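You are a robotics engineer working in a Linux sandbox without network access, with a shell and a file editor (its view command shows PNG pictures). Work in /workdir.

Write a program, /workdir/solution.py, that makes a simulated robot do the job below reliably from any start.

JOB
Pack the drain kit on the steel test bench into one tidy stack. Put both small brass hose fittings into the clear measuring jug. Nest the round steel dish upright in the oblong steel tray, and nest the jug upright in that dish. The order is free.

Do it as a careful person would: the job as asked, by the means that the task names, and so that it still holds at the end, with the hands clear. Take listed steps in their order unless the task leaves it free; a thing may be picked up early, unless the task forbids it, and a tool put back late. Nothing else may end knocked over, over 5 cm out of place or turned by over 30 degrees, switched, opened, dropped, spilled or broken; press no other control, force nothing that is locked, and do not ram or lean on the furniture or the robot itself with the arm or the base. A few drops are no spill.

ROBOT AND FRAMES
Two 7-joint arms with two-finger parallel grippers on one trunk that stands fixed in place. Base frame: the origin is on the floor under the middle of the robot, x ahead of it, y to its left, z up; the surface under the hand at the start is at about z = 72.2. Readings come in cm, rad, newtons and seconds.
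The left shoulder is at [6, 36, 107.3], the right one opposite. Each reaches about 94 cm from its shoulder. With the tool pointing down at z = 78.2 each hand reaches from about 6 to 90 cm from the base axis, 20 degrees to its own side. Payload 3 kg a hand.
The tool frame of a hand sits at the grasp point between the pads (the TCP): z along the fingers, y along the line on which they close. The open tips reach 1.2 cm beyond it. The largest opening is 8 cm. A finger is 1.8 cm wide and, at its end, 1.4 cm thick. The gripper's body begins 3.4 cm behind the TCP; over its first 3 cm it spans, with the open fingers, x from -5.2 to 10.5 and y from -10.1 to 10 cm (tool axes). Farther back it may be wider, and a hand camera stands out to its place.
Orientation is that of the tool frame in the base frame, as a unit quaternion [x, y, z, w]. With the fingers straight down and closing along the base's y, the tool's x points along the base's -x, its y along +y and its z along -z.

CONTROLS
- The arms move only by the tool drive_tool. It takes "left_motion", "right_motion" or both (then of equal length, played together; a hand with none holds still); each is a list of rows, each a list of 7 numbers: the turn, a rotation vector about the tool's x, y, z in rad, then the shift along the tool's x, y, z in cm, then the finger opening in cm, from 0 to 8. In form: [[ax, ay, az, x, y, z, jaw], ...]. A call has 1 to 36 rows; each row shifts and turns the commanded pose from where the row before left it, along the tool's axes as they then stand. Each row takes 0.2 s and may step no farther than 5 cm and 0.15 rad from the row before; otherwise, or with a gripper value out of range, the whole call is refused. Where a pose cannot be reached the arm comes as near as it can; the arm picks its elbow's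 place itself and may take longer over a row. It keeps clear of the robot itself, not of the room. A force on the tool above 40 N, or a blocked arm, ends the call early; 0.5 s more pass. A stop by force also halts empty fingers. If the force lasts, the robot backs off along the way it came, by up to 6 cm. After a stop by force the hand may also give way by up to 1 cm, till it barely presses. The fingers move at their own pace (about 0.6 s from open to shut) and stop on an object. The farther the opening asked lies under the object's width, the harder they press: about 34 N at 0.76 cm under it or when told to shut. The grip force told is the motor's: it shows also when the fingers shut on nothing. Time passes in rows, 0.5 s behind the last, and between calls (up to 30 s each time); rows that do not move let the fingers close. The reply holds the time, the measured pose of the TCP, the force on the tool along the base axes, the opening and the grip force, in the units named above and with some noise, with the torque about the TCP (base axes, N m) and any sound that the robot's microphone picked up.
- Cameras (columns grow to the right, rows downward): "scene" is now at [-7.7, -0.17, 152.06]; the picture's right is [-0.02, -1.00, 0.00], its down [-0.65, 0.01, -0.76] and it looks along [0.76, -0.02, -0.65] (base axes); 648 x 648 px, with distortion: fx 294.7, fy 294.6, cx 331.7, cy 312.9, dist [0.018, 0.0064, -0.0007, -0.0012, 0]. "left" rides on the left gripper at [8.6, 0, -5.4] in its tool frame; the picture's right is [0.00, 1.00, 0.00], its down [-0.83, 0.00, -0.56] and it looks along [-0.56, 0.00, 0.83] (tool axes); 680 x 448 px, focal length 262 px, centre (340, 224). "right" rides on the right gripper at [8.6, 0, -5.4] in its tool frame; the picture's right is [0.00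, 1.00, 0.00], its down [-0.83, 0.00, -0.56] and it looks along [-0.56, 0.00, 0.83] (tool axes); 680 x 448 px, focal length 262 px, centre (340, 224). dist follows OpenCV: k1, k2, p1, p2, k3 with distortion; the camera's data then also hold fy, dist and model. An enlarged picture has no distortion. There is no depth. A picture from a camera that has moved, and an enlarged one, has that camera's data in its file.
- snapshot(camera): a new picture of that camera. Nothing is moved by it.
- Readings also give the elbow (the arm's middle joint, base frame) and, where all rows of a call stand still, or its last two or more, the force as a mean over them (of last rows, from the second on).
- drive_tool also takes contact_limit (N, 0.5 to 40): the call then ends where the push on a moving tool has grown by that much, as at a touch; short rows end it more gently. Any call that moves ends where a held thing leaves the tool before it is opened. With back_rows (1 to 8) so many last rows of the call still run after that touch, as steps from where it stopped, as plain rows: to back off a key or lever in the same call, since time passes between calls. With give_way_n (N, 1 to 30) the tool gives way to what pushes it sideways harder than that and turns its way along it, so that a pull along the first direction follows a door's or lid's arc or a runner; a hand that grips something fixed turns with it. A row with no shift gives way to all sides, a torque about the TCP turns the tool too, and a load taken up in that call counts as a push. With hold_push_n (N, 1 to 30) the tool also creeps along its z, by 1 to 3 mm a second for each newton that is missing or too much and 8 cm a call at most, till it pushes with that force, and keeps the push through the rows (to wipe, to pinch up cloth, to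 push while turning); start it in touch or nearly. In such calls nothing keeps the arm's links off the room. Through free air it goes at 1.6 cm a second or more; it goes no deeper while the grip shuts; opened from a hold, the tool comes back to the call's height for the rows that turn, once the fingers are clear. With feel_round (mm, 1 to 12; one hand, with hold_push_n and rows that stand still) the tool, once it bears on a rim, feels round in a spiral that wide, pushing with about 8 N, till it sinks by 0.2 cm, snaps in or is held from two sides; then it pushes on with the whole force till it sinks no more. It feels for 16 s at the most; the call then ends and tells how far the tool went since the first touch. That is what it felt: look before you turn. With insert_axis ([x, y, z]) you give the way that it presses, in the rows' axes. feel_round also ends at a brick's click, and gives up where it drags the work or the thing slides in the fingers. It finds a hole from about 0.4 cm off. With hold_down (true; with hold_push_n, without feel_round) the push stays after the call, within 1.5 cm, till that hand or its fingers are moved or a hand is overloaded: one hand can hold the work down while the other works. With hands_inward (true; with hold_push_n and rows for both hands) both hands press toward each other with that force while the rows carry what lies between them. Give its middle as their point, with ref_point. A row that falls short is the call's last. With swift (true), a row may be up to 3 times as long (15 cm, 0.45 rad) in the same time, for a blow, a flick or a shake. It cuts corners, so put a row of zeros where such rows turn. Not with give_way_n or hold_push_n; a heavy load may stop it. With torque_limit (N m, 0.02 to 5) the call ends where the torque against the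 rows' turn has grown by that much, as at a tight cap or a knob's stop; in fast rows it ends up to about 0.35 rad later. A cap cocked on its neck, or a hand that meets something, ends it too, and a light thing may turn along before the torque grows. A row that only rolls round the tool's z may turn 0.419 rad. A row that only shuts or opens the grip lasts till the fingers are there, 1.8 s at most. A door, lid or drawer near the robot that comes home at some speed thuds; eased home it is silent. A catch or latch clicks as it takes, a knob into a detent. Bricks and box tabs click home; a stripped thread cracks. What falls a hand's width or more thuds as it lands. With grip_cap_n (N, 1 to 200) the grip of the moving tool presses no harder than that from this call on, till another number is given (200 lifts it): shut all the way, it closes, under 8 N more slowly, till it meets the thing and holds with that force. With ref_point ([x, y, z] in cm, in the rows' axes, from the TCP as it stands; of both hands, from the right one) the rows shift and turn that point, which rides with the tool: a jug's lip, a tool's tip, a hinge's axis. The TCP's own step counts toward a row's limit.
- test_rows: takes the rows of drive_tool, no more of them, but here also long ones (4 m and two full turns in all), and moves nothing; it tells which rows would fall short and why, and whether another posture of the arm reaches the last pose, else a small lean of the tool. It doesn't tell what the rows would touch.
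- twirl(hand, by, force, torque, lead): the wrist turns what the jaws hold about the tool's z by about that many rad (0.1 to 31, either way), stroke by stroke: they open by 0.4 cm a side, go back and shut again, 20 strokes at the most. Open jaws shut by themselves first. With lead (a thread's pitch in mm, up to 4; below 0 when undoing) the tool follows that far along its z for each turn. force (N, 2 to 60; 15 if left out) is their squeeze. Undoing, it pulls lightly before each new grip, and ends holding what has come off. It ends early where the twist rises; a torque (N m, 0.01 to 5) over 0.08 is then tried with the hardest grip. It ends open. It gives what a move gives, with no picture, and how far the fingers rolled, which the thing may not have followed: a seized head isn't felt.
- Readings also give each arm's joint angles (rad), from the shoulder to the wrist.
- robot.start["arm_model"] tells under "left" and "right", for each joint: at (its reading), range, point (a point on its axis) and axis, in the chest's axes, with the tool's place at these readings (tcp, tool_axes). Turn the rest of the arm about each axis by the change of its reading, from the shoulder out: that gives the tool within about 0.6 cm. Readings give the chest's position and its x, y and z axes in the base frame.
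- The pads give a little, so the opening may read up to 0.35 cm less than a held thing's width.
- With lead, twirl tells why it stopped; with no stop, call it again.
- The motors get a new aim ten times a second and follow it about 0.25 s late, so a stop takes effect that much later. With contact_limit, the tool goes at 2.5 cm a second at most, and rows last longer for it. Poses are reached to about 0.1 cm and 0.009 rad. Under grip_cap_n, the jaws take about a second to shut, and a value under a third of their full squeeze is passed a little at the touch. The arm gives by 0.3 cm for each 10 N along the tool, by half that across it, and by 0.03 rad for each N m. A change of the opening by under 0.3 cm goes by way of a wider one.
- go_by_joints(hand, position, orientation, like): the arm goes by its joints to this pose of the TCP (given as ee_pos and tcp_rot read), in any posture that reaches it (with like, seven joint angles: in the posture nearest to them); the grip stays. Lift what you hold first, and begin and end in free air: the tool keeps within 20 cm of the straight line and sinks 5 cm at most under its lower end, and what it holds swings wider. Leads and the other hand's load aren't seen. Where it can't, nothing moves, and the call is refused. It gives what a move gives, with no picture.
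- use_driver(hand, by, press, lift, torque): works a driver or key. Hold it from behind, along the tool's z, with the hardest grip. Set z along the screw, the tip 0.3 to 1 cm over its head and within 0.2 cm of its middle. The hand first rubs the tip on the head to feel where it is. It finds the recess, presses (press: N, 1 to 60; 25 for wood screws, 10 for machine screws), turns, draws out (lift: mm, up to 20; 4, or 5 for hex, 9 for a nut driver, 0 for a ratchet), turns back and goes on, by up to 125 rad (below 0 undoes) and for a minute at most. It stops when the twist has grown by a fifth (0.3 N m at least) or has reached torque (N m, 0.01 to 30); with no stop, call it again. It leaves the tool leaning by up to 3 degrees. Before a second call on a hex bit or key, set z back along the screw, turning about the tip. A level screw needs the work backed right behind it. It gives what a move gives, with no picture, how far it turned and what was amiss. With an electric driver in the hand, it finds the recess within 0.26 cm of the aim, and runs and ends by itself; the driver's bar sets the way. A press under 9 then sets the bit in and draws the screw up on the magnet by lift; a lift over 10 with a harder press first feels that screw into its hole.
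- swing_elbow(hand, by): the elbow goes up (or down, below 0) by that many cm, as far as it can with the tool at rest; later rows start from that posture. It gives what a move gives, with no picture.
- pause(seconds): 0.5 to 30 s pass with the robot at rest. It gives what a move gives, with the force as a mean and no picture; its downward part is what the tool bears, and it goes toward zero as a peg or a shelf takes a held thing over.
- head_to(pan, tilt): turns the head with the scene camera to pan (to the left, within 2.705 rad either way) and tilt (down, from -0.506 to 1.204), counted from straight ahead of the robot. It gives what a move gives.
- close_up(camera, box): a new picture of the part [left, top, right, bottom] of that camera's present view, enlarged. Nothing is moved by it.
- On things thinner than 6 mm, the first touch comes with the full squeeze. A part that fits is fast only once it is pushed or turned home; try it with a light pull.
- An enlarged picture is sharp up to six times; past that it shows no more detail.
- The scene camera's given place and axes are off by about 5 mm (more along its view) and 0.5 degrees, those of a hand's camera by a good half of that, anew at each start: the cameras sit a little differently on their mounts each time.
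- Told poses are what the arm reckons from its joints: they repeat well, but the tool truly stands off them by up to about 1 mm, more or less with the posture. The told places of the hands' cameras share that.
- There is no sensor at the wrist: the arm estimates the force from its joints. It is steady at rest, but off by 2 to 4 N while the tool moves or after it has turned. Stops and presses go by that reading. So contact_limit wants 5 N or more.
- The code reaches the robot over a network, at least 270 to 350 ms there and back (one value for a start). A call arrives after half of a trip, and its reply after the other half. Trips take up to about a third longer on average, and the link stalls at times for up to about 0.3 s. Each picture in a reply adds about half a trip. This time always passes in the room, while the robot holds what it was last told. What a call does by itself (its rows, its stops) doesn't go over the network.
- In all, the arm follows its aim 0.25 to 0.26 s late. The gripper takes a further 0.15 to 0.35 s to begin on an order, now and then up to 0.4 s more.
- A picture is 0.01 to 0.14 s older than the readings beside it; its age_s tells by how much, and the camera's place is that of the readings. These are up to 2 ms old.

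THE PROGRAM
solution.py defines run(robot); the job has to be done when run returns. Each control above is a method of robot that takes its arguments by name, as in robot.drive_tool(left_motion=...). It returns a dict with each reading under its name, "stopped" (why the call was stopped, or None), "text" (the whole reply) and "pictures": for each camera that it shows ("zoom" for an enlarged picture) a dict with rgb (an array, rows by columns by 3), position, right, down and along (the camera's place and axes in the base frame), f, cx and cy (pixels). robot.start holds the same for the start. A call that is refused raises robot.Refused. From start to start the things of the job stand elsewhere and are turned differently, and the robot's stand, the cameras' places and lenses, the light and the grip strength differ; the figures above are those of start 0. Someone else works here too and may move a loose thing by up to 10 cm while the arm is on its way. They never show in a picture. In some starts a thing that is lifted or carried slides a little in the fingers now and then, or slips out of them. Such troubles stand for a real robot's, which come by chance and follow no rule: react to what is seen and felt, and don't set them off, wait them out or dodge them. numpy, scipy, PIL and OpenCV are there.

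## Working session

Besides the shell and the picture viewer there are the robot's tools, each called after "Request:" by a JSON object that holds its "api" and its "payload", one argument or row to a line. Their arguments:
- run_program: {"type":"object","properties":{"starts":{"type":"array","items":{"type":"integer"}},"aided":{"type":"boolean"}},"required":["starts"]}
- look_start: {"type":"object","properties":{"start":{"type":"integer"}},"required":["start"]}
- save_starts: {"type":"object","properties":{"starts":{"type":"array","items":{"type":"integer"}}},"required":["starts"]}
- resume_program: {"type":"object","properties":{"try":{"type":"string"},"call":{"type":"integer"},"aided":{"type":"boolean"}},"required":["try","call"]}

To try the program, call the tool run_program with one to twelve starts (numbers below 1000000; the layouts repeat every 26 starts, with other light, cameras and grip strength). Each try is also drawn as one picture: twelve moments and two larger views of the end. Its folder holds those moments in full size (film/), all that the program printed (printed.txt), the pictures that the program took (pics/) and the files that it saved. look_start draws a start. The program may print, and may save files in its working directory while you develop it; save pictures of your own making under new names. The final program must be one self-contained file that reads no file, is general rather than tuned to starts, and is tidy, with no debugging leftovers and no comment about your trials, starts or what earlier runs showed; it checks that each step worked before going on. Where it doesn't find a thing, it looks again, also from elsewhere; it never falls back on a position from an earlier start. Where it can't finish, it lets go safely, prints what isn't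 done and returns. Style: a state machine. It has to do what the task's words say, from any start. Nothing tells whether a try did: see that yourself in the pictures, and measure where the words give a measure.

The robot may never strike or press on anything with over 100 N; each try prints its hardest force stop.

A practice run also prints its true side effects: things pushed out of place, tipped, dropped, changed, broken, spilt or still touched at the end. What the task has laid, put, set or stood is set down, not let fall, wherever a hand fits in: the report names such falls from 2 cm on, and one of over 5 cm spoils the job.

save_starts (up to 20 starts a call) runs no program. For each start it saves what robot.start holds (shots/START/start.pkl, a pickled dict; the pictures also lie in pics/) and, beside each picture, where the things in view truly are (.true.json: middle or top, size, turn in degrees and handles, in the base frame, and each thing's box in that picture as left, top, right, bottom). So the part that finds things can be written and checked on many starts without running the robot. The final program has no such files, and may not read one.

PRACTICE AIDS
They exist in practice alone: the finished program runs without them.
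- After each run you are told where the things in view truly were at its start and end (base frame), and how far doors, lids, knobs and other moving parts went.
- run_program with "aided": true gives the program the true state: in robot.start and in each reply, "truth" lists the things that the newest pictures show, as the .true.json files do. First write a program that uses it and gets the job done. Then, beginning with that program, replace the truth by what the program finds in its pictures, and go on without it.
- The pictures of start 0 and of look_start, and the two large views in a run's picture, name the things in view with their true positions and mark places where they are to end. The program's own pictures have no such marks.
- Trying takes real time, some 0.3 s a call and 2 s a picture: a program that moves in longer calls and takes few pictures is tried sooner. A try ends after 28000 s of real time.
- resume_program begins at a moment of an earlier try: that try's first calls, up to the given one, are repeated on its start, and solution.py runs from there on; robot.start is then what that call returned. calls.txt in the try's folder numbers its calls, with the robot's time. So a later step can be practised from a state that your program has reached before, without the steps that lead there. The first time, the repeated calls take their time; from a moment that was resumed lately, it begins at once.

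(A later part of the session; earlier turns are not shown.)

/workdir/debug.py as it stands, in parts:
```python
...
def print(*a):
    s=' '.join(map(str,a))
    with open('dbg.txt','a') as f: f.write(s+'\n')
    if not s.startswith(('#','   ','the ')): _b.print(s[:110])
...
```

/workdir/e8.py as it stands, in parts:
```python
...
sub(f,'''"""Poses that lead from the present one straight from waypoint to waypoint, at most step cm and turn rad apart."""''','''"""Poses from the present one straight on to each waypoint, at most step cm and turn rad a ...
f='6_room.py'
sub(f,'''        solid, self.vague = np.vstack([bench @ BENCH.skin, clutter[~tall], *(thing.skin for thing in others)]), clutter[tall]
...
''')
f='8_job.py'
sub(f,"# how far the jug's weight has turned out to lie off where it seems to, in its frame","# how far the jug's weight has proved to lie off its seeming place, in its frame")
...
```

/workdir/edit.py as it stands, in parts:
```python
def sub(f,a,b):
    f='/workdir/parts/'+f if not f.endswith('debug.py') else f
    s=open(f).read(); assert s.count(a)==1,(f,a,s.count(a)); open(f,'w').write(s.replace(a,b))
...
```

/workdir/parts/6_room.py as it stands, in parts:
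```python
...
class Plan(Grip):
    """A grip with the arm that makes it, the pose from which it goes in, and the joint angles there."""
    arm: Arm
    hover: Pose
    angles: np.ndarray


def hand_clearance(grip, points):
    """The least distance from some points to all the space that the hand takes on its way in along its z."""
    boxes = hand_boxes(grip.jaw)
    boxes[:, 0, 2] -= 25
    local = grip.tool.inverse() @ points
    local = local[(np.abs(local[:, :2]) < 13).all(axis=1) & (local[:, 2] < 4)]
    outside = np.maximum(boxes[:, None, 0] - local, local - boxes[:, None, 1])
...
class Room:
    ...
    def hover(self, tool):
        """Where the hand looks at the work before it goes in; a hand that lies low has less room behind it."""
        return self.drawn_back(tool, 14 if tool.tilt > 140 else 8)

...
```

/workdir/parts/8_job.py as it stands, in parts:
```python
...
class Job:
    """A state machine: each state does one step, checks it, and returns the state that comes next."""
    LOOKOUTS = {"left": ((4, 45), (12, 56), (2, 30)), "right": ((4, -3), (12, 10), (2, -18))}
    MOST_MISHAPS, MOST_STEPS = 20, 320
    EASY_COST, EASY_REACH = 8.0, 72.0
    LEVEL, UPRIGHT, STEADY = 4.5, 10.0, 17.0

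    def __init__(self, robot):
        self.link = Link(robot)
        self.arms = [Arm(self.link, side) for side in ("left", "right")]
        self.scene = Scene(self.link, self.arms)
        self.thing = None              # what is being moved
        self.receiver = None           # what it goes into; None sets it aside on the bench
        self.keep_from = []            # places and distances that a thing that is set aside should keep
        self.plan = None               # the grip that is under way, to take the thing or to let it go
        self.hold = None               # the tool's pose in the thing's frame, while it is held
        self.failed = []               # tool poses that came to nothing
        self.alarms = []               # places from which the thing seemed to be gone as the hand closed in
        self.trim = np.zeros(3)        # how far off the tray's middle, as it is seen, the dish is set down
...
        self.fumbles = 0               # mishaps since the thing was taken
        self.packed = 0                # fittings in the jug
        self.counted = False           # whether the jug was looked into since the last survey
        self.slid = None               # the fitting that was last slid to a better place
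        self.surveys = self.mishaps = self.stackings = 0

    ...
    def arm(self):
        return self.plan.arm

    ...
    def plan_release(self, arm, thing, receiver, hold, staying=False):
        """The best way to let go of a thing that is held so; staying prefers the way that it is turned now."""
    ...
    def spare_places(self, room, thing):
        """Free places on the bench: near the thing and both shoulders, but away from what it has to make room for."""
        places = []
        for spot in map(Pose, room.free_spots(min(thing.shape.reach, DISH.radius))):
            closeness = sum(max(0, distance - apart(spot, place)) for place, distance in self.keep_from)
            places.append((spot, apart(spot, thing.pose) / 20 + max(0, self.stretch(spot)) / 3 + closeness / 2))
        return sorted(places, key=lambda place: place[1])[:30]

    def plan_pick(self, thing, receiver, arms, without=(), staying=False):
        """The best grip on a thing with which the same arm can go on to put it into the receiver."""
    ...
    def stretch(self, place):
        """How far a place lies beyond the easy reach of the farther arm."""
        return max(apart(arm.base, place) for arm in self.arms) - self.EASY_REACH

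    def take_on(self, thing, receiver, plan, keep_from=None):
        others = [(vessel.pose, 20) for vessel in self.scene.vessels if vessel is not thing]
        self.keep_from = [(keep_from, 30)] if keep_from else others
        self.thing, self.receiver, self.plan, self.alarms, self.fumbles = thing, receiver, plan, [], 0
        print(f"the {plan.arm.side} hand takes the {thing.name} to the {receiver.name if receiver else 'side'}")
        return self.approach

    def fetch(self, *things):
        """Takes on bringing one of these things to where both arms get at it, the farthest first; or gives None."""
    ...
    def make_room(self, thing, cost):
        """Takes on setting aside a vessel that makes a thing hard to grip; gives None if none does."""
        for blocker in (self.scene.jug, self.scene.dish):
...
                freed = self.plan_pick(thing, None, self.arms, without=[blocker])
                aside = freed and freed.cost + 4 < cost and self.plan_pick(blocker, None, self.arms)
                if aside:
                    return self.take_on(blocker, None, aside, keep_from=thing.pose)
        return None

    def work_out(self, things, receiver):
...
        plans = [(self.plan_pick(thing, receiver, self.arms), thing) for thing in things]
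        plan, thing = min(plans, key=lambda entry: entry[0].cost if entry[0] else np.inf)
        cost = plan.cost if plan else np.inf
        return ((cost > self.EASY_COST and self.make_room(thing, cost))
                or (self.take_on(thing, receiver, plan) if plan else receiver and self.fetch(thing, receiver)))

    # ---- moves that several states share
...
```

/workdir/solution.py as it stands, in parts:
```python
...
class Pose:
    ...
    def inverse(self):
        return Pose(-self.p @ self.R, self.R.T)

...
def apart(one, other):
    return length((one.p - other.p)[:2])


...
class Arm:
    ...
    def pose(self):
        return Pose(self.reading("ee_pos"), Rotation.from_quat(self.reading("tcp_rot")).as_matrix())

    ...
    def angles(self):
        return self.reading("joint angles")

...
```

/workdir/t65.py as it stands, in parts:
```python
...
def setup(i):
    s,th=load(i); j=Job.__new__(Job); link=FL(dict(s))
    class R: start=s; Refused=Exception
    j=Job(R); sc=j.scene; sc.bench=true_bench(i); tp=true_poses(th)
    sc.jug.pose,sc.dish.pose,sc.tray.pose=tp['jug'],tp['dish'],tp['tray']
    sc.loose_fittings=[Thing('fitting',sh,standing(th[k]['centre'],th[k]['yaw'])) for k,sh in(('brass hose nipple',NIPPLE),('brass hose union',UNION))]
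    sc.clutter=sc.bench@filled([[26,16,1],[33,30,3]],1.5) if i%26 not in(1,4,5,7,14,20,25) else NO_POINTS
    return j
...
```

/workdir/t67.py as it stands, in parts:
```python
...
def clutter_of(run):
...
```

View /workdir/v/a.png

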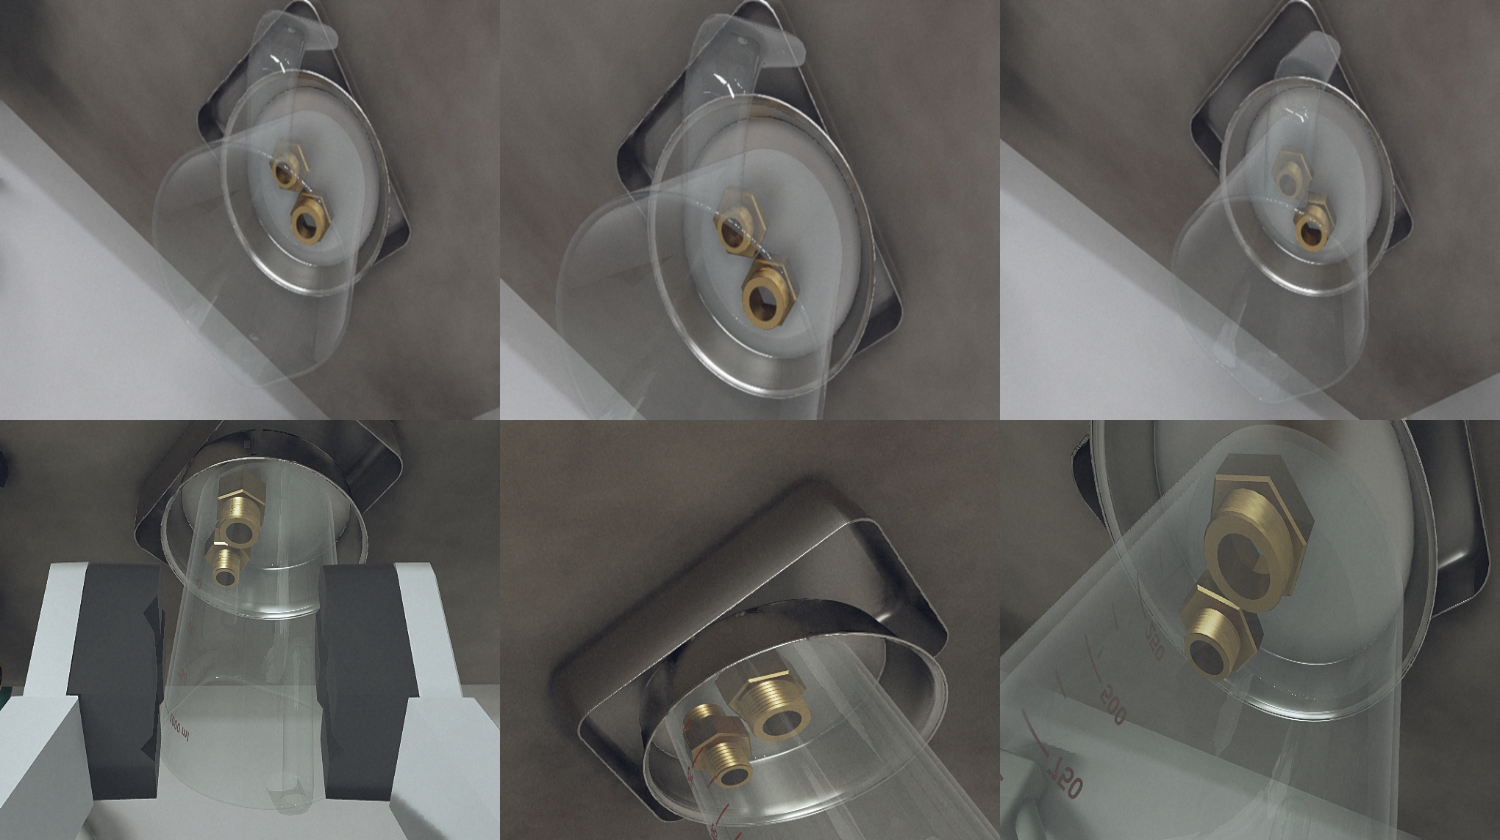

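```bash
cd /workdir; cp solution.py final_042.py; cp -r parts parts_v7; cat > e9.py <<'E'
from edit import *
sub('6_room.py','''    angles: np.ndarray

''','''    angles: np.ndarray

    @property
    def sweep(self):
        """Places that the tool and the forearm pass on the way in."""
        forearm = self.arm.chain.forearm(self.angles[None])[0]
        return [self.tool, *map(Pose, forearm), *map(Pose, forearm + self.tool.p - self.hover.p)]

''')
f='8_job.py'
sub(f,'''            closeness = sum(max(0, distance - apart(spot, place)) for place, distance in self.keep_from)
            places.append((spot, apart(spot, thing.pose) / 20 + max(0, self.stretch(spot)) / 3 + closeness / 2))
''','''            closeness = max(max(0, distance - apart(spot, place)) for place, distance in self.keep_from)
            places.append((spot, apart(spot, thing.pose) / 20 + max(0, self.stretch(spot)) / 3 + closeness))
''')
sub(f,'''    def take_on(self, thing, receiver, plan, keep_from=None):
        others = [(vessel.pose, 20) for vessel in self.scene.vessels if vessel is not thing]
        self.keep_from = [(keep_from, 30)] if keep_from else others
''','''    def take_on(self, thing, receiver, plan, keep_from=()):
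        self.keep_from = keep_from or [(vessel.pose, 20) for vessel in self.scene.vessels if vessel is not thing]
        self.asides += receiver is None
''')
sub(f,'''                    return self.take_on(blocker, None, aside, keep_from=thing.pose)''','''                    keep_from = [(place, 21) for place in freed.sweep if place.height < 27]
                    return self.take_on(blocker, None, aside, keep_from)''')
sub(f,'''        return ((cost > self.EASY_COST and self.make_room(thing, cost))
                or (self.take_on(thing, receiver, plan) if plan else receiver and self.fetch(thing, receiver)))
''','''        patient = self.asides < (self.MOST_ASIDES / 3 if plan else self.MOST_ASIDES)
        state = patient and cost > self.EASY_COST and self.make_room(thing, cost)
        if plan:
            return state or self.take_on(thing, receiver, plan)
        return state or (patient and receiver and self.fetch(thing, receiver))
''')
sub(f,'MOST_MISHAPS, MOST_STEPS = 20, 320','MOST_MISHAPS, MOST_STEPS, MOST_ASIDES = 20, 320, 6')
sub(f,'self.surveys = self.mishaps = self.stackings = 0','self.surveys = self.mishaps = self.asides = self.stackings = 0')
E
python e9.py; cat > t72.py <<'E'
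from t65 import *
import builtins
def gun(i,j):
    R=[r for r in sorted(glob.glob('runs/0[34][0-9]_start*/log.pkl')) if int(r.split('start')[1].split('/')[0])%26==i]
    from t67 import clutter_of
    for r in R[::-1]:
        try: j.scene.clutter=clutter_of(r.split('/')[1])[0]; return
        except Exception as e: pass
for i in map(int,sys.argv[1:]):
    j=setup(i); gun(i,j); sc=j.scene; inv=sc.bench.inverse(); f=sc.loose_fittings[0]; sc.loose_fittings=[f]; j.packed=1
    for k in range(4):
        p0=j.plan_pick(f,sc.jug,j.arms)
        st=j.work_out([f],sc.jug)
        print('  ',i,'direct',p0 and (p0.arm.side,round(p0.cost,1),round(180-p0.tool.tilt)))
        if not st or j.receiver: break
        hold=j.thing.pose.inverse()@j.plan.tool; r=j.plan_release(j.arm,j.thing,None,hold)
        j.thing.pose=r.tool@hold.inverse(); print('    ->',(inv@j.thing.pose.p)[:2].round(),round(r.cost,1),'keep',np.array([inv@p.p for p,_ in j.keep_from])[::3].round().tolist())
E
timeout 560 python t72.py 5 1 3 4 6 0 2 23 2>&1 | cut -c1-220
```

```text
the right hand takes the jug to the side
   5 direct ('right', np.float64(19.3), 61)
    -> [20. 10.] 0.5 keep [[11.0, -11.0, 3.0], [-8.0, 12.0, 26.0], [-10.0, 5.0, 21.0]]
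the left hand takes the fitting to the jug
   5 direct ('left', np.float64(14.0), 37)
the right hand takes the jug to the side
   1 direct None
    -> [ 8. 40.] 1.6 keep [[13.0, -5.0, 3.0], [-3.0, 3.0, 26.0], [-6.0, 0.0, 17.0]]
the right hand takes the fitting to the jug
   1 direct ('right', np.float64(10.3), 60)
the left hand takes the jug to the side
   3 direct ('right', np.float64(16.2), 37)
    -> [20. 35.] 0.9 keep [[17.0, -2.0, 3.0], [10.0, 14.0, 17.0]]
the left hand takes the fitting to the jug
   3 direct ('left', np.float64(8.8), 35)
the right hand takes the jug to the side
   4 direct None
    -> [ 8. 22.] 1.0 keep [[14.0, -9.0, 3.0], [1.0, -4.0, 21.0]]
the right hand takes the fitting to the jug
   4 direct ('right', np.float64(17.2), 61)
the right hand takes the jug to the side
   6 direct ('right', np.float64(17.1), 30)
    -> [ 8. 40.] 0.8 keep [[20.0, -1.0, 3.0], [7.0, 9.0, 26.0], [6.0, 12.0, 17.0]]
the right hand takes the fitting to the jug
   6 direct ('right', np.float64(12.0), 51)
the right hand takes the fitting to the jug
   0 direct ('right', np.float64(12.0), 61)
the right hand takes the fitting to the jug
   2 direct ('right', np.float64(17.5), 51)
the right hand takes the fitting to the jug
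   23 direct ('right', np.float64(16.6), 61)
```

```bash
cd /workdir && ls && wc -l parts/* && cat build.sh && cat debug.py
```

```text
__pycache__
b0.pkl
b1.pkl
bench.pkl
brass.pkl
build.sh
cl66.pkl
debug.py
dev.py
diag.py
e1.py
e2.py
e3.py
e4.py
e5.py
e6.py
e7.py
e8.py
e9.py
edit.py
exp2.py
exp3.py
exp4.py
exp5.py
exp6.py
exp7.py
final_042.py
held.pkl
heldposes.pkl
jugs.pkl
lib0.py
mont.py
ov.py
parts
parts_v1
parts_v2
parts_v3
parts_v4
parts_v5
parts_v6
parts_v7
perch.pkl
perchcal.pkl
pics
pre_wrap.py
room1.py
room2.py
runs
shape1.py
shots
sol_keep.py
solution.py
start0
t1.py
t10.py
t11.py
t12.py
t13.py
t14.py
t15.py
t16.py
t17.py
t18.py
t2.py
t20.py
t21.py
t22.py
t23.py
t24.py
t25.py
t26.py
t27.py
t28.py
t29.py
t3.py
t30.py
t31.py
t32.py
t33.py
t34.py
t35.py
t36.py
t37.py
t38.py
t39.py
t4.py
t40.py
t41.py
t42.py
t43.py
t44.py
t45.py
t46.py
t47.py
t48.py
t49.py
t5.py
t50.py
t51.py
t52.py
t53.py
t54.py
t55.py
t56.py
t57.py
t58.py
t59.py
t6.py
t60.py
t61.py
t62.py
t63.py
t64.py
t65.py
t66.py
t67.py
t68.py
t69.py
t7.py
t70.py
t71.py
t72.py
t8.py
t9.py
tab.py
v
warm.pkl
  134 parts/1_head.py
  101 parts/2_vision.py
  247 parts/3_shapes.py
  190 parts/4_find.py
  207 parts/5_arm.py
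  183 parts/6_room.py
  258 parts/7_scene.py
  511 parts/8_job.py
 1831 total
#!/bin/bash
cd /workdir; cat parts/[0-9]*.py > solution.py
[ "$1" = final ] || cat debug.py >> solution.py
python -m py_compile solution.py && wc -l solution.py


# ======== debug only
import time as _time, pickle as _pickle
import builtins as _b
def print(*a):
    s=' '.join(map(str,a))
    with open('dbg.txt','a') as f: f.write(s+'\n')
    if not s.startswith(('#','   ','the ')): _b.print(s[:110])
np.set_printoptions(precision=2,suppress=True,linewidth=200)
_T={}; _H=set(); _F=[]; _N=[0]; _LOG=[]
def _fmt(p): return f"{p.p} y{p.yaw:.0f} t{p.tilt:.1f}"
def _true(name):
    t=_T.get({'tray':'drip tray','dish':'steel parts dish','jug':'jug'}.get(name,name))
    if not t: return None
    if name=='tray': return np.array(t['top'])-[0,0,0.4],t['yaw'],0
    if name=='dish': return np.array(t['centre'])-[0,0,2.1],t['yaw'],t['tilt']
    return np.array(t['top'])-[0,0,0.4],t['yaw'],_T.get('measuring jug',{}).get('tilt')
def _err(thing,pose=None):
    pose=pose or thing.pose
    if thing.name=='fitting':
        c=[_T[k] for k in _T if k.startswith('brass')]
        if not c: return ''
        t=min(c,key=lambda t:length(np.array(t['centre'])[:2]-pose.p[:2]))
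        return f"{t['name'][11:]} err {pose.p[:2]-t['centre'][:2]} dyaw {(pose.yaw-t['yaw'])%60-30:.0f} tilt {t['tilt']}"
    t=_true(thing.name)
    if t is None: return ''
    p=pose@[0,0,2.1]-[0,0,2.1] if thing.name=='dish' else pose.p
    return f"err {p-t[0]} truetilt {t[2]}"+(f" dyaw {wrap(pose.yaw-t[1]):.1f}" if thing.name!='dish' else '')
_call=Link.call
def _c(self,control,**a):
    _N[0]+=1
    r=_call(self,control,**a)
    for t in r.get('truth') or []:
        o=_T.get(t['name'])
        if o and 'centre' in t and length(np.subtract(o['centre'],t['centre']))>1.0 and t['name'] not in _H: print(f"   #{_N[0]} MOVED {t['name']} {o['centre']} -> {t['centre']} tilt {t.get('tilt')}")
        _T[t['name']]=t
    if control=='swing_elbow': print(f"   #{_N[0]} elbow {a['hand']} {r[a['hand']+'_joint angles']}")
    for l in r.get('text','').split('\n'):
        if 'leant' in l: print(f"#{_N[0]} TEXT {l[:200]}"); _b.print('TEXT',_N[0],l[:100])
    if 'left_elbow' in r and (r['left_elbow'][1]>52 or abs(r['left_joint angles'][2])>1.2 or abs(r['right_joint angles'][2])>1.2): print(f"   #{_N[0]} TWIST {r['left_elbow']} {r['left_joint angles'][2]} {r['right_joint angles'][2]}")
    for k,v in r.items():
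        if ('short' in k or 'out of reach' in k) and control!='swing_elbow': print(f"   #{_N[0]} {control}: {k} {str(v)[:130]}")
    if r.get('pictures'):
        _LOG.append((_N[0],control,a,{k:v for k,v in self.readings.items() if k not in('pictures','text','arm_model')},{k:{kk:vv for kk,vv in p.items() if kk!='rgb'} for k,p in r['pictures'].items()}))
        _pickle.dump(_LOG,open('log.pkl','wb')); _pickle.dump(_F,open('fits.pkl','wb'))
    return r
Link.call=_c
def _wrap(cls,name,after):
    f=getattr(cls,name)
    def g(self,*a,**k):
        r=f(self,*a,**k); after(self,r,*a,**k); return r
    g.__name__=name; setattr(cls,name,g)
_fit=fit; _last=[]
def fit(*a,**k):
    m=_fit(*a,**k); _F.append((_N[0],type(a[0]).__name__,a[1].p,a[1].R,a[3:],k,m.pose.p,m.pose.R,m.share,m.seen)); _last.append((a[0],m)); del _last[:-40]; return m
def _best(shape,n): 
    m=max([m for s,m in _last[-n:] if s is shape or (isinstance(s,Fitting) and isinstance(shape,Fitting))],key=lambda m:m.score,default=Match(None,0,0)); return f"sh {m.share:.2f} seen {m.seen:.2f}"
_wrap(Scene,'confirm',lambda s,r,arm,th,afresh=False: print(f"   #{_N[0]} confirm {th.name} {r} {_best(th.shape,1 if on_bench(th.pose) else 2 if th.shape is JUG else 16)} {_fmt(th.pose)} {_err(th)}"))
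_wrap(Scene,'look_in_hand',lambda s,r,arm,th,hold: print(f"   #{_N[0]} in hand {th.name} {_best(th.shape,25)} {_fmt(th.pose)} {_err(th)} gap {arm.gap}"))
_wrap(Scene,'confirm_fitting',lambda s,r,arm,th: print(f"   #{_N[0]} fitting{'' if r else ' NOT'} {'U' if th.shape is UNION else 'N'} {_best(th.shape,4)} {th.pose.p[:2]} {_err(th)}"))
_wrap(Scene,'settle_bench',lambda s,r,g,v: print(f"   #{_N[0]} bench {_best(BENCH,5)} {_fmt(s.bench)}"))
def _into(s,r,arm):
    o=''
    if _true('jug') and 'brass hose union' in _T and 'brass hose nipple' in _T: o='true '+str([((np.array(_T['brass hose '+k]['centre'])-_true('jug')[0])@turn('z',s.jug.pose.yaw))[:2] for k in('union','nipple')])
    print(f"   #{_N[0]} in jug {r} area {_A[0]:.1f} mid {s.brass_middle[:2]} {o}")
_wrap(Scene,'look_into_jug',_into)
_A=[0]; _dg=np.digitize
def _d(x,b,*a,**k): _A[0]=x; return _dg(x,b,*a,**k)
np.digitize=_d
_wrap(Scene,'survey',lambda s,r: print(f"   fittings {[(f.pose.p[:2],_err(f)) for f in s.loose_fittings]} doubtful {len(s.doubtful)} clutter {len(s.clutter)}"))
def _perch(s,r,arm,hold):
    d,t=Match(s.dish.pose,max(m.share for _,m in _last[-26:-1]),1),_last[-1][1]; rel=t.pose.inverse()@(d.pose@[0,0,2.1]); o=''
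    if _true('tray') and _true('dish'):
        tt,dd=_true('tray'),_true('dish'); o=f"true {(dd[0]+[0,0,2.1]-tt[0])@turn('z',t.pose.yaw)} tilt {dd[2]}"
    print(f"   #{_N[0]} perch sh {d.share:.2f}/{t.share:.2f} seen {t.seen:.2f} rel {rel} tilt {d.pose.tilt:.1f} {o} cam {(t.pose.inverse()@(arm.pose@[8.6,0,-5.4]))} trayh {t.pose.height:.2f}")
_wrap(Scene,'perch_for',_perch)
_td=Arm.touch_down
def _t(self,*a):
    F=[]; d=self.drive
    def dd(rows,**k): d(rows,**k); F.append(round(float(self.reading('mean force')[2]),1))
    self.drive=dd
    try: r=_td(self,*a)
    finally: del self.drive
    print(f"   touch {r} {F}"); return r
Arm.touch_down=_t
def _state(name):
    f=getattr(Job,name)
    def g(self):
        t=_time.process_time(); p=self.plan; o=''
        if p and name in('approach','grasp','carry','drop_in','perch','set_down'):
            o=f"{p.arm.side} cost {p.cost:.1f} {p.tool.p} lean {180-p.tool.tilt:.0f} yaw {heading(-p.tool.R[:,0]):.0f} jaw {p.jaw:.1f} j5 {p.angles[4]:.1f}"
        elif p: o=f"gap {p.arm.gap} F {p.arm.reading('contact_force')} at {p.arm.pose.p}"
        if name in('lift','slide_out'): _H.clear(); _H.update({'fitting':['brass hose union','brass hose nipple'],'jug':['brass hose union','brass hose nipple','measuring jug'],'dish':['steel parts dish'],'tray':['steel drip tray']}[self.thing.name])
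        if name in('choose','recover'): _H.clear()
        if name=='wind_up': _pickle.dump(_F,open('fits.pkl','wb'))
        if name=='first_look':
            _pickle.dump({k:v for k,v in self.link.readings.items() if k!='pictures'},open('start.pkl','wb')); o=str([a.mount_error.p for a in self.arms])
        print(f"#{_N[0]} t{self.link.readings['t']:.0f} {name} {o}")
        return f(self)
    g.__name__=name; setattr(Job,name,g)
for _n in 'first_look seek_bench survey choose count approach close_in grasp slide_out lift carry drop_in perch set_down release recover wind_up'.split():
    if hasattr(Job,_n): _state(_n)
```

```bash
cd /workdir && cat parts/8_job.py
```

```text
# ---------------------------------------------------------------- the job

class Job:
    """A state machine: each state does one step, checks it, and returns the state that comes next."""
    LOOKOUTS = {"left": ((4, 45), (12, 56), (2, 30)), "right": ((4, -3), (12, 10), (2, -18))}
    MOST_MISHAPS, MOST_STEPS, MOST_ASIDES = 20, 320, 6
    EASY_COST, EASY_REACH = 8.0, 72.0
    LEVEL, UPRIGHT, STEADY = 4.5, 10.0, 17.0

    def __init__(self, robot):
        self.link = Link(robot)
        self.arms = [Arm(self.link, side) for side in ("left", "right")]
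        self.scene = Scene(self.link, self.arms)
        self.thing = None              # what is being moved
        self.receiver = None           # what it goes into; None sets it aside on the bench
        self.keep_from = []            # places and distances that a thing that is set aside should keep
        self.plan = None               # the grip that is under way, to take the thing or to let it go
        self.hold = None               # the tool's pose in the thing's frame, while it is held
        self.failed = []               # tool poses that came to nothing
        self.alarms = []               # places from which the thing seemed to be gone as the hand closed in
        self.trim = np.zeros(3)        # how far off the tray's middle, as it is seen, the dish is set down
        self.heavy_side = np.zeros(3)  # how far the jug's weight has proved to lie off its seeming place, in its frame
        self.fumbles = 0               # mishaps since the thing was taken
        self.packed = 0                # fittings in the jug
        self.counted = False           # whether the jug was looked into since the last survey
        self.slid = None               # the fitting that was last slid to a better place
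        self.surveys = self.mishaps = self.asides = self.stackings = 0

    def run(self):
        state, history = self.first_look, []
        for _ in range(self.MOST_STEPS):
            history.append(state)
            try:
                if history[-6:] == 6 * [state]:
                    raise Mishap("it does not settle")
                state = state()
            except Mishap as mishap:
                print(f"{state.__name__}: {mishap}")
                self.mishaps += 1
                state = self.recover
            if state is None or self.mishaps > self.MOST_MISHAPS:
                break
        self.wind_up()

    # ---- what is left to do

    @property
    def arm(self):
        return self.plan.arm

    @property
    def has_fitting(self):
        return isinstance(self.thing.shape, Fitting)

    @property
    def load(self):
        """The held thing's surface in the tool frame."""
        return self.hold.inverse() @ self.thing.shape.skin

    def nested(self, thing, receiver, off_centre, lean):
        """Whether a vessel sits in another with less than that lean; after many tries, any that it can keep will do."""
        lean, sunk = (lean, 1.0) if self.stackings < 7 else (self.STEADY, 1.8)
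        return bool(thing.pose and receiver.pose and thing.pose.tilt < lean
                    and apart(thing.pose, receiver.pose) < off_centre
                    and abs(thing.pose.height - receiver.seat.height) < sunk)

    @property
    def dish_done(self):
        return self.nested(self.scene.dish, self.scene.tray, 2.5, self.UPRIGHT)

    @property
    def jug_done(self):
        return self.nested(self.scene.jug, self.scene.dish, 2.0, self.LEVEL if self.stackings < 4 else self.UPRIGHT)

    # ---- planning

    def shunned(self, tool):
        return sum(4 * np.exp(-(length(tool.p - old.p) / 3) ** 2 - (length(tool.rotvec_to(old)) / 0.5) ** 2)
                   for old in self.failed if apart(tool, old) < 6)

    def balanced(self, placed):
        """Where the jug's weight bears between the tray's long walls, on which the dish would rock; and a cost."""
        along = self.scene.tray.pose.R[:, 1]
        overhang = placed.R @ (JUG.weight_with(self.scene.brass_middle) + self.heavy_side) @ along
        return placed.shifted(-np.clip(overhang, -0.9, 0.9) * along), min(2.0, (overhang / 0.7) ** 2)

    def beside(self, tool):
        """A fitting is let go off the jug's middle, and the second clear of the first. Gives a cost."""
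        gap = apart(tool, self.scene.jug.pose @ Pose(self.scene.brass_middle))
        return bool(self.packed) * min(3.0, 6 * max(0, 3.2 - gap))

    def across_tray(self, tool):
        """The dish is centred best with both the fingers and the camera toward an end of the tray. Gives a cost."""
        fingers, camera = self.scene.tray.pose.inverse() @ tool @ [[0, 0, 0], Arm.CAMERA]
        return 1.5 * (fingers[0] / length(fingers[:2])) ** 2 + 3 * (camera[0] / length(camera[:2])) ** 4

    def plan_release(self, arm, thing, receiver, hold, staying=False):
        """The best way to let go of a thing that is held so; staying prefers the way that it is turned now."""
        scene = self.scene
        holds = [hold]
        if receiver is scene.jug:
            holds = [grip.tool.shifted([0, aside, 0]) for grip in thing.shape.grips[2:7] for aside in (-1.6, 1.6)]
        room = scene.room(near=scene.stacked_with(receiver) if receiver else [], without=[thing])
        places = [(receiver.seat, 0)] if receiver else self.spare_places(room, thing)
        grips = []
        for (place, cost), yaw, held in itertools.product(places, range(-180, 180, 15 if receiver else 45), holds):
            placed = Pose(place.p) @ spun(heading(arm.pose.R[:, 1]) - heading(held.R[:, 1]) + yaw)
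            if receiver is scene.jug:
                cost = ((180 - held.tilt) / 15) ** 2 + self.beside(placed @ held)
            elif receiver is scene.tray:
                cost = self.across_tray(placed @ held)
            elif receiver is scene.dish:
                placed, cost = self.balanced(placed)
            tool = placed @ held
            change = staying * (min(1.5, 3 * length(arm.pose.rotvec_to(tool))) + min(0.5, apart(arm.pose, tool) / 6))
            grips.append(Grip(tool, thing.shape.let_go, cost + change + self.shunned(tool)))
        return room.cheapest(arm, grips, NO_POINTS if receiver is scene.jug else hold.inverse() @ thing.shape.skin)

    def replan_release(self, staying=False):
        plan = self.plan_release(self.arm, self.thing, self.receiver, self.hold, staying)
        if plan is None:
            raise Mishap(f"the {self.thing.name} cannot be put there as it is held")
        self.plan = plan

    def plan_slide(self):
        """A way to slide the held fitting to where it can be taken from straight above, and the grip at its end.

        That place should be neither by the bench's edge nor far from the jug.
        """
        arm, jaw, above = self.arm, self.thing.shape.let_go, Fitting.from_above
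        room, best, best_way = self.scene.room(without=[self.thing]), None, None
        slides = [(cost + apart(way[-1], self.scene.jug.pose) / 6 + max(0, 10 - room.inward(way[-1].p)) / 2, way)
                  for cost, way in room.slides(Grip(arm.pose, jaw, 0), self.load) if len(way) > 2 and len(way) % 2]
        for cost, way in sorted(slides, key=lambda slide: slide[0]):
            end, bound = way[-1].shifted(-UP), best.cost if best else 3 * self.EASY_COST
            regrips = [Grip(end @ self.hold.inverse() @ spun(side) @ above.tool, above.jaw, 0)
                       for side in range(0, 360, 60)]
            regrip = room.cheapest(arm, regrips, bound=(bound - cost) / 2)
            plan = regrip and room.cheapest(arm, [Grip(end, jaw, cost + 2 * regrip.cost)], self.load, bound)
            if plan:
                best, best_way = plan, way
        return best_way, best

    def spare_places(self, room, thing):
        """Free places on the bench: near the thing and both shoulders, but away from what it has to make room for."""
        places = []
        for spot in map(Pose, room.free_spots(min(thing.shape.reach, DISH.radius))):
            closeness = max(max(0, distance - apart(spot, place)) for place, distance in self.keep_from)
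            places.append((spot, apart(spot, thing.pose) / 20 + max(0, self.stretch(spot)) / 3 + closeness))
        return sorted(places, key=lambda place: place[1])[:30]

    def plan_pick(self, thing, receiver, arms, without=(), staying=False):
        """The best grip on a thing with which the same arm can go on to put it into the receiver."""
        room, shape, best = self.scene.room(near=self.scene.stacked_with(thing), without=without), thing.shape, None
        for arm in arms:
            grips, release = [], None
            for grip in shape.grips:
                if receiver and not (release and isinstance(shape, Fitting)):
                    release = self.plan_release(arm, thing, receiver, shape.sagging(grip.tool))
                    if release is None and isinstance(shape, Fitting):
                        break
                    if release is None:
                        continue
                for side, cost in shape.sides:
                    tool = thing.pose @ spun(side) @ grip.tool
                    turning = staying * min(2.0, (length(arm.pose.rotvec_to(tool)) / 0.8) ** 2)
                    onward = release.cost if receiver else 0
                    grips.append(Grip(tool, grip.jaw, grip.cost + cost + onward + turning + self.shunned(tool)))
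            best = room.cheapest(arm, grips, bound=best.cost if best else np.inf) or best
        return best

    def stretch(self, place):
        """How far a place lies beyond the easy reach of the farther arm."""
        return max(apart(arm.base, place) for arm in self.arms) - self.EASY_REACH

    def take_on(self, thing, receiver, plan, keep_from=()):
        self.keep_from = keep_from or [(vessel.pose, 20) for vessel in self.scene.vessels if vessel is not thing]
        self.asides += receiver is None
        self.thing, self.receiver, self.plan, self.alarms, self.fumbles = thing, receiver, plan, [], 0
        print(f"the {plan.arm.side} hand takes the {thing.name} to the {receiver.name if receiver else 'side'}")
        return self.approach

    def fetch(self, *things):
        """Takes on bringing one of these things to where both arms get at it, the farthest first; or gives None."""
        for thing in sorted(things, key=lambda thing: -self.stretch(thing.pose)):
            if self.stretch(thing.pose) > 4 and len(self.scene.stacked_with(thing)) == 1:
                plan = self.plan_pick(thing, None, self.arms)
                if plan:
                    return self.take_on(thing, None, plan)
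        return None

    def make_room(self, thing, cost):
        """Takes on setting aside a vessel that makes a thing hard to grip; gives None if none does."""
        for blocker in (self.scene.jug, self.scene.dish):
            if blocker is not thing and on_bench(blocker.pose) and apart(blocker.pose, thing.pose) < 35:
                freed = self.plan_pick(thing, None, self.arms, without=[blocker])
                aside = freed and freed.cost + 4 < cost and self.plan_pick(blocker, None, self.arms)
                if aside:
                    keep_from = [(place, 21) for place in freed.sweep if place.height < 27]
                    return self.take_on(blocker, None, aside, keep_from)
        return None

    def work_out(self, things, receiver):
        """Takes on the easiest of some things, or first what makes that easier; gives None if no hand gets there."""
        plans = [(self.plan_pick(thing, receiver, self.arms), thing) for thing in things]
        plan, thing = min(plans, key=lambda entry: entry[0].cost if entry[0] else np.inf)
        cost = plan.cost if plan else np.inf
        patient = self.asides < (self.MOST_ASIDES / 3 if plan else self.MOST_ASIDES)
        state = patient and cost > self.EASY_COST and self.make_room(thing, cost)
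        if plan:
            return state or self.take_on(thing, receiver, plan)
        return state or (patient and receiver and self.fetch(thing, receiver))

    # ---- moves that several states share

    def travel(self, arm, goal, angles, onward=()):
        """With an empty hand, over everything."""
        far = apart(arm.pose, goal) > 6
        room = self.scene.room(unsure=[thing for thing in self.scene.vessels if thing.pose and far])
        arm.glide(room.route(arm, goal, angles, onward, pace=3.0))
        if length(arm.pose.p - goal.p) > 0.5:
            arm.move(goal, **Arm.GENTLY)

    def park(self, arm):
        if length(arm.pose.p - arm.home.p) < 2:
            return
        if self.scene.bench and arm.pose.height < 33:
            self.travel(arm, arm.home, arm.home_angles)
        else:
            arm.swing(arm.home)

    def go_to_lookout(self, arm):
        """The one whose turn it is, or the next that the arm gets to."""
        for inward, along in np.roll(self.LOOKOUTS[arm.side], 1 - self.surveys, axis=0):
            with contextlib.suppress(Mishap):
                arm.swing(self.scene.bench @ Pose([inward, along, 38], pointing(0)))
                return
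        raise Mishap(f"the {arm.side} hand does not get over the bench")

    def go_over(self, plan):
        for arm in self.arms:
            if arm is not plan.arm:
                self.park(arm)
        plan.arm.jaw = plan.jaw
        self.travel(plan.arm, plan.hover, plan.angles, [plan.tool])

    def check_hold(self):
        """Makes sure that the thing is still held, and finds how it hangs."""
        low, high = self.thing.shape.held_gap
        if not low < self.arm.gap < high:
            raise Mishap(f"the {self.thing.name} is not in the fingers")
        if self.has_fitting:
            self.thing.pose = self.arm.pose @ self.hold.inverse()
        else:
            self.scene.look_in_hand(self.arm, self.thing, self.hold)
            self.hold = self.thing.pose.inverse() @ self.arm.pose

    def let_go(self):
        arm = self.arm
        arm.set_jaw(max(self.thing.shape.let_go, arm.gap + 0.8))
        self.hold = None
        arm.move(self.scene.room().hover(arm.pose), step=1.5)

    # ---- states

    def first_look(self):
        views = {camera: self.scene.view(picture, camera) for camera, picture in self.link.readings["pictures"].items()}
        return self.survey if self.scene.find_bench(views.pop("scene"), views.values()) else self.seek_bench

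    def seek_bench(self):
        for arm in self.arms:
            self.park(arm)
        views = [self.scene.snapshot(arm.side) for arm in self.arms]
        for pan in (-0.5, 0.5, 0.0):
            self.link.call("head_to", pan=pan, tilt=0.75)
            views.append(self.scene.snapshot("scene"))
        self.scene.find_bench(views.pop(), views)
        return self.survey

    def survey(self):
        """Both hands look over the bench, each time from other places."""
        self.plan = None
        if self.scene.bench is None:
            return self.seek_bench
        self.surveys += 1
        for arm in self.arms:
            self.park(arm)
        for arm in self.arms:
            self.go_to_lookout(arm)
        self.scene.survey()
        self.counted = False
        return self.choose

    def choose(self):
        scene, self.plan = self.scene, None
        if self.packed < 2 and self.mishaps < 0.7 * self.MOST_MISHAPS:
            return self.choose_fitting
        if not self.dish_done:
            jug_in_the_way = apart(scene.jug.pose, scene.dish.pose) < DISH.radius
            state = self.work_out([scene.jug], None) if jug_in_the_way else self.work_out([scene.dish], scene.tray)
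        elif not self.jug_done:
            state = self.work_out([scene.jug], scene.dish)
        else:
            return None
        if not state:
            self.stackings += 2
            raise Mishap("no hand can get at the vessel that comes next")
        return state

    def choose_fitting(self):
        """Goes for the plain fittings first; where one is missing, looks into the jug and then at lesser brass."""
        scene = self.scene
        state = scene.loose_fittings and self.work_out(scene.loose_fittings, scene.jug)
        if state or not self.counted:
            return state or self.count
        if not scene.doubtful:
            raise Mishap("a fitting is not to be seen, or out of reach")
        scene.take_up_doubtful()
        return self.choose

    def count(self):
        """A fitting that is missing may have slipped into the jug."""
        self.counted = True
        plans = [self.plan_release(arm, Thing("fitting", UNION), self.scene.jug, None) for arm in self.arms]
        for plan in sorted(filter(None, plans), key=lambda plan: plan.cost)[:1]:
            self.go_over(plan)
            self.scene.look(plan.arm, self.scene.jug)
            self.packed = max(self.packed, self.scene.look_into_jug(plan.arm))
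        return self.choose

    def approach(self):
        """Goes over the thing, looks at it from close by, and plans the grip anew."""
        arm, before = self.arm, self.thing.pose
        self.go_over(self.plan)
        self.scene.look(arm, self.thing)
        if self.receiver is self.scene.tray and self.dish_done:
            return self.choose
        if self.receiver is self.scene.dish and apart(arm.pose, self.thing.pose) < 10:
            self.scene.look_into_jug(arm)
        plan = self.plan_pick(self.thing, self.receiver, [arm], staying=True)
        if plan is None or plan.cost > max(self.EASY_COST, self.plan.cost + 4):
            self.failed.append(self.plan.tool)
            return self.choose
        self.plan = plan
        if apart(before, self.thing.pose) > 3:
            return self.approach
        if length(plan.hover.p - arm.pose.p) > 5 or length(arm.pose.rotvec_to(plan.hover)) > 0.7:
            self.go_over(plan)
        return self.close_in

    def close_in(self):
        """Stops just short of the thing and looks once more: it may have been moved meanwhile.

        Where this look has already raised a false alarm, the one from above counts.
        """
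        arm, plan, thing, before = self.arm, self.plan, self.thing, self.thing.pose
        arm.jaw = plan.jaw
        arm.move(plan.hover, plan.tool.backed(4.5), **Arm.GENTLY)
        if self.scene.glance(arm, thing) and apart(before, thing.pose) < 0.6:
            plan.tool = plan.tool.shifted((thing.pose.p - before.p) * [1, 1, 0])
            return self.grasp
        thing.pose = before
        if any(apart(before, place) < 0.7 for place in self.alarms):
            return self.grasp
        self.alarms.append(before)
        arm.move(plan.hover, **Arm.GENTLY)
        return self.approach

    def grasp(self):
        arm, low, high = self.arm, *self.thing.shape.held_gap
        try:
            arm.move(self.plan.tool.backed(4.0), self.plan.tool, step=0.3, contact_limit=12)
        except Mishap:
            if not self.has_fitting or length(arm.pose.p - self.plan.tool.p) > 0.8:
                raise
        arm.set_jaw(0)
        if not low < arm.gap < high:
            raise Mishap(f"the fingers did not close on the {self.thing.name}")
        self.hold = self.thing.shape.sagging(self.thing.pose.inverse() @ arm.pose)
        return self.slide_out if self.has_fitting and arm.pose.tilt < 176 and self.thing is not self.slid else self.lift

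    def slide_out(self):
        """Held aslant, a fitting would tumble far if it fell: it first goes to where it can be taken from above."""
        way, plan = self.plan_slide()
        if plan is None or not self.arm.can_follow(way):
            return self.lift
        self.plan, self.receiver = plan, None
        self.arm.move(*way[1:], **Arm.GENTLY)
        self.check_hold()
        self.slid = self.thing
        return self.set_down

    def lift(self):
        arm, room = self.arm, self.scene.room(without=[self.thing])
        arm.move(room.drawn_back(arm.pose, 4) if self.has_fitting else arm.pose.shifted(4 * UP), step=1.0)
        self.check_hold()
        self.replan_release()
        return self.carry

    def carry(self):
        """Takes the thing to just above where it goes, looks there, and comes back to this until both agree."""
        arm, thing, receiver, scene = self.arm, self.thing, self.receiver, self.scene
        room = scene.room(without=[thing], unsure=[receiver] if receiver else [])
        upright = self.hold.inverse() if (self.plan.tool @ self.hold.inverse()).tilt < 25 else None
        way = room.route(arm, self.plan.tool, self.plan.angles, pace=1.8, load=self.load, upright=upright)
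        arm.glide(way, step=2.0)
        self.check_hold()
        if receiver:
            scene.look(arm, receiver)
        self.replan_release(staying=True)
        if apart(arm.pose, self.plan.tool) > 1.0 or length(arm.pose.rotvec_to(self.plan.tool)) > 0.06:
            return self.carry
        return self.drop_in if receiver is scene.jug else self.perch if receiver is scene.tray else self.set_down

    def drop_in(self):
        """No hand fits into the jug: the fingers go as deep into it as they can."""
        arm, scene = self.arm, self.scene
        arm.move(Pose([*self.plan.tool.p[:2], arm.pose.p[2]], self.plan.tool.R), self.plan.tool, **Arm.GENTLY)
        self.check_hold()
        scene.loose_fittings.remove(self.thing)
        self.let_go()
        if not scene.look_into_jug(arm):
            raise Mishap("the fitting does not show in the jug")
        self.packed += 1
        return self.choose

    def perch(self):
        """The dish rests on the tray's long walls with little to spare, so it is centred just above them."""
        arm, scene = self.arm, self.scene
        goal = self.plan.tool
        for _ in range(4):
            arm.move(goal.shifted(2.0 * UP), **Arm.GENTLY)
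            goal = scene.perch_for(arm, self.hold).shifted(self.trim)
            self.hold = scene.dish.pose.inverse() @ arm.pose
            if apart(arm.pose, goal) < 0.2 and length(arm.pose.rotvec_to(goal)) < 0.025:
                break
        else:
            raise Mishap("the dish does not come to rest over the tray")
        arm.move(goal.shifted(0.5 * UP), **Arm.GENTLY)
        arm.move(goal.shifted(0.05 * UP), **Arm.GENTLY)
        return self.release

    def set_down(self):
        self.arm.move(self.plan.tool.shifted(1.1 * UP), **Arm.GENTLY)
        self.arm.touch_down(2.2, 1.8)
        return self.release

    def release(self):
        arm, scene = self.arm, self.scene
        self.thing.pose = arm.pose @ self.hold.inverse()
        self.let_go()
        self.stackings += bool(self.receiver)
        if self.receiver is scene.dish:
            scene.look(arm, scene.dish)
        scene.look(arm, self.thing)
        if self.receiver is scene.tray and not self.dish_done:
            across = scene.tray.pose.R[:, 0]
            self.trim -= 0.15 * np.sign((scene.dish.pose.p - scene.tray.pose.p) @ across) * across
        if self.receiver is scene.dish and scene.jug.pose.tilt > self.LEVEL:
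            self.heavy_side += 0.5 * toward(heading(scene.jug.pose.R[:, 2]) - scene.jug.pose.yaw)
        return self.survey if self.fumbles and not self.receiver else self.choose

    def recover(self):
        """With the thing still held, tries once more and then sets it aside; else frees the hand and looks anew."""
        if self.plan is None:
            return self.survey
        arm, (low, high) = self.arm, self.thing.shape.held_gap
        self.failed.append(self.plan.tool)
        self.fumbles += 1
        if self.hold:
            arm.set_jaw(0)
            if low < arm.gap < high and self.fumbles < 4:
                if self.fumbles == 2 and self.receiver:
                    self.receiver, self.keep_from = None, [(self.receiver.pose, 25)]
                self.replan_release()
                return self.carry
            if arm.gap > low:
                self.put_down_here()
            self.thing.pose = (arm.pose @ self.hold.inverse()).levelled()
        plan, self.plan, self.hold = self.plan, None, None
        arm.set_jaw(max(plan.jaw, arm.gap))
        arm.move(self.scene.room().drawn_back(arm.pose, 0), step=1.5)
        return self.survey

    def put_down_here(self):
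        """Lowers the held thing until it bears on something."""
        with contextlib.suppress(Mishap):
            self.arm.move(self.arm.pose.shifted((1 - self.arm.pose.height) * UP), step=0.5, contact_limit=8)

    def wind_up(self):
        """Lets go safely, takes the hands away and tells what is not done."""
        try:
            if self.hold:
                self.put_down_here()
                self.let_go()
            for arm in self.arms:
                self.park(arm)
        except Mishap as mishap:
            print(f"wind_up: {mishap}")
        goals = {"both fittings into the jug": self.packed >= 2, "the dish into the tray": self.dish_done,
                 "the jug into the dish": self.jug_done}
        left = [goal for goal, done in goals.items() if not done]
        left += [f"the {thing.name} upright" for thing in self.scene.vessels
                 if thing.pose and thing.pose.tilt > self.UPRIGHT]
        print("Not done: " + "; ".join(left) if left else "The drain kit is packed.")


def run(robot):
    Job(robot).run()
```

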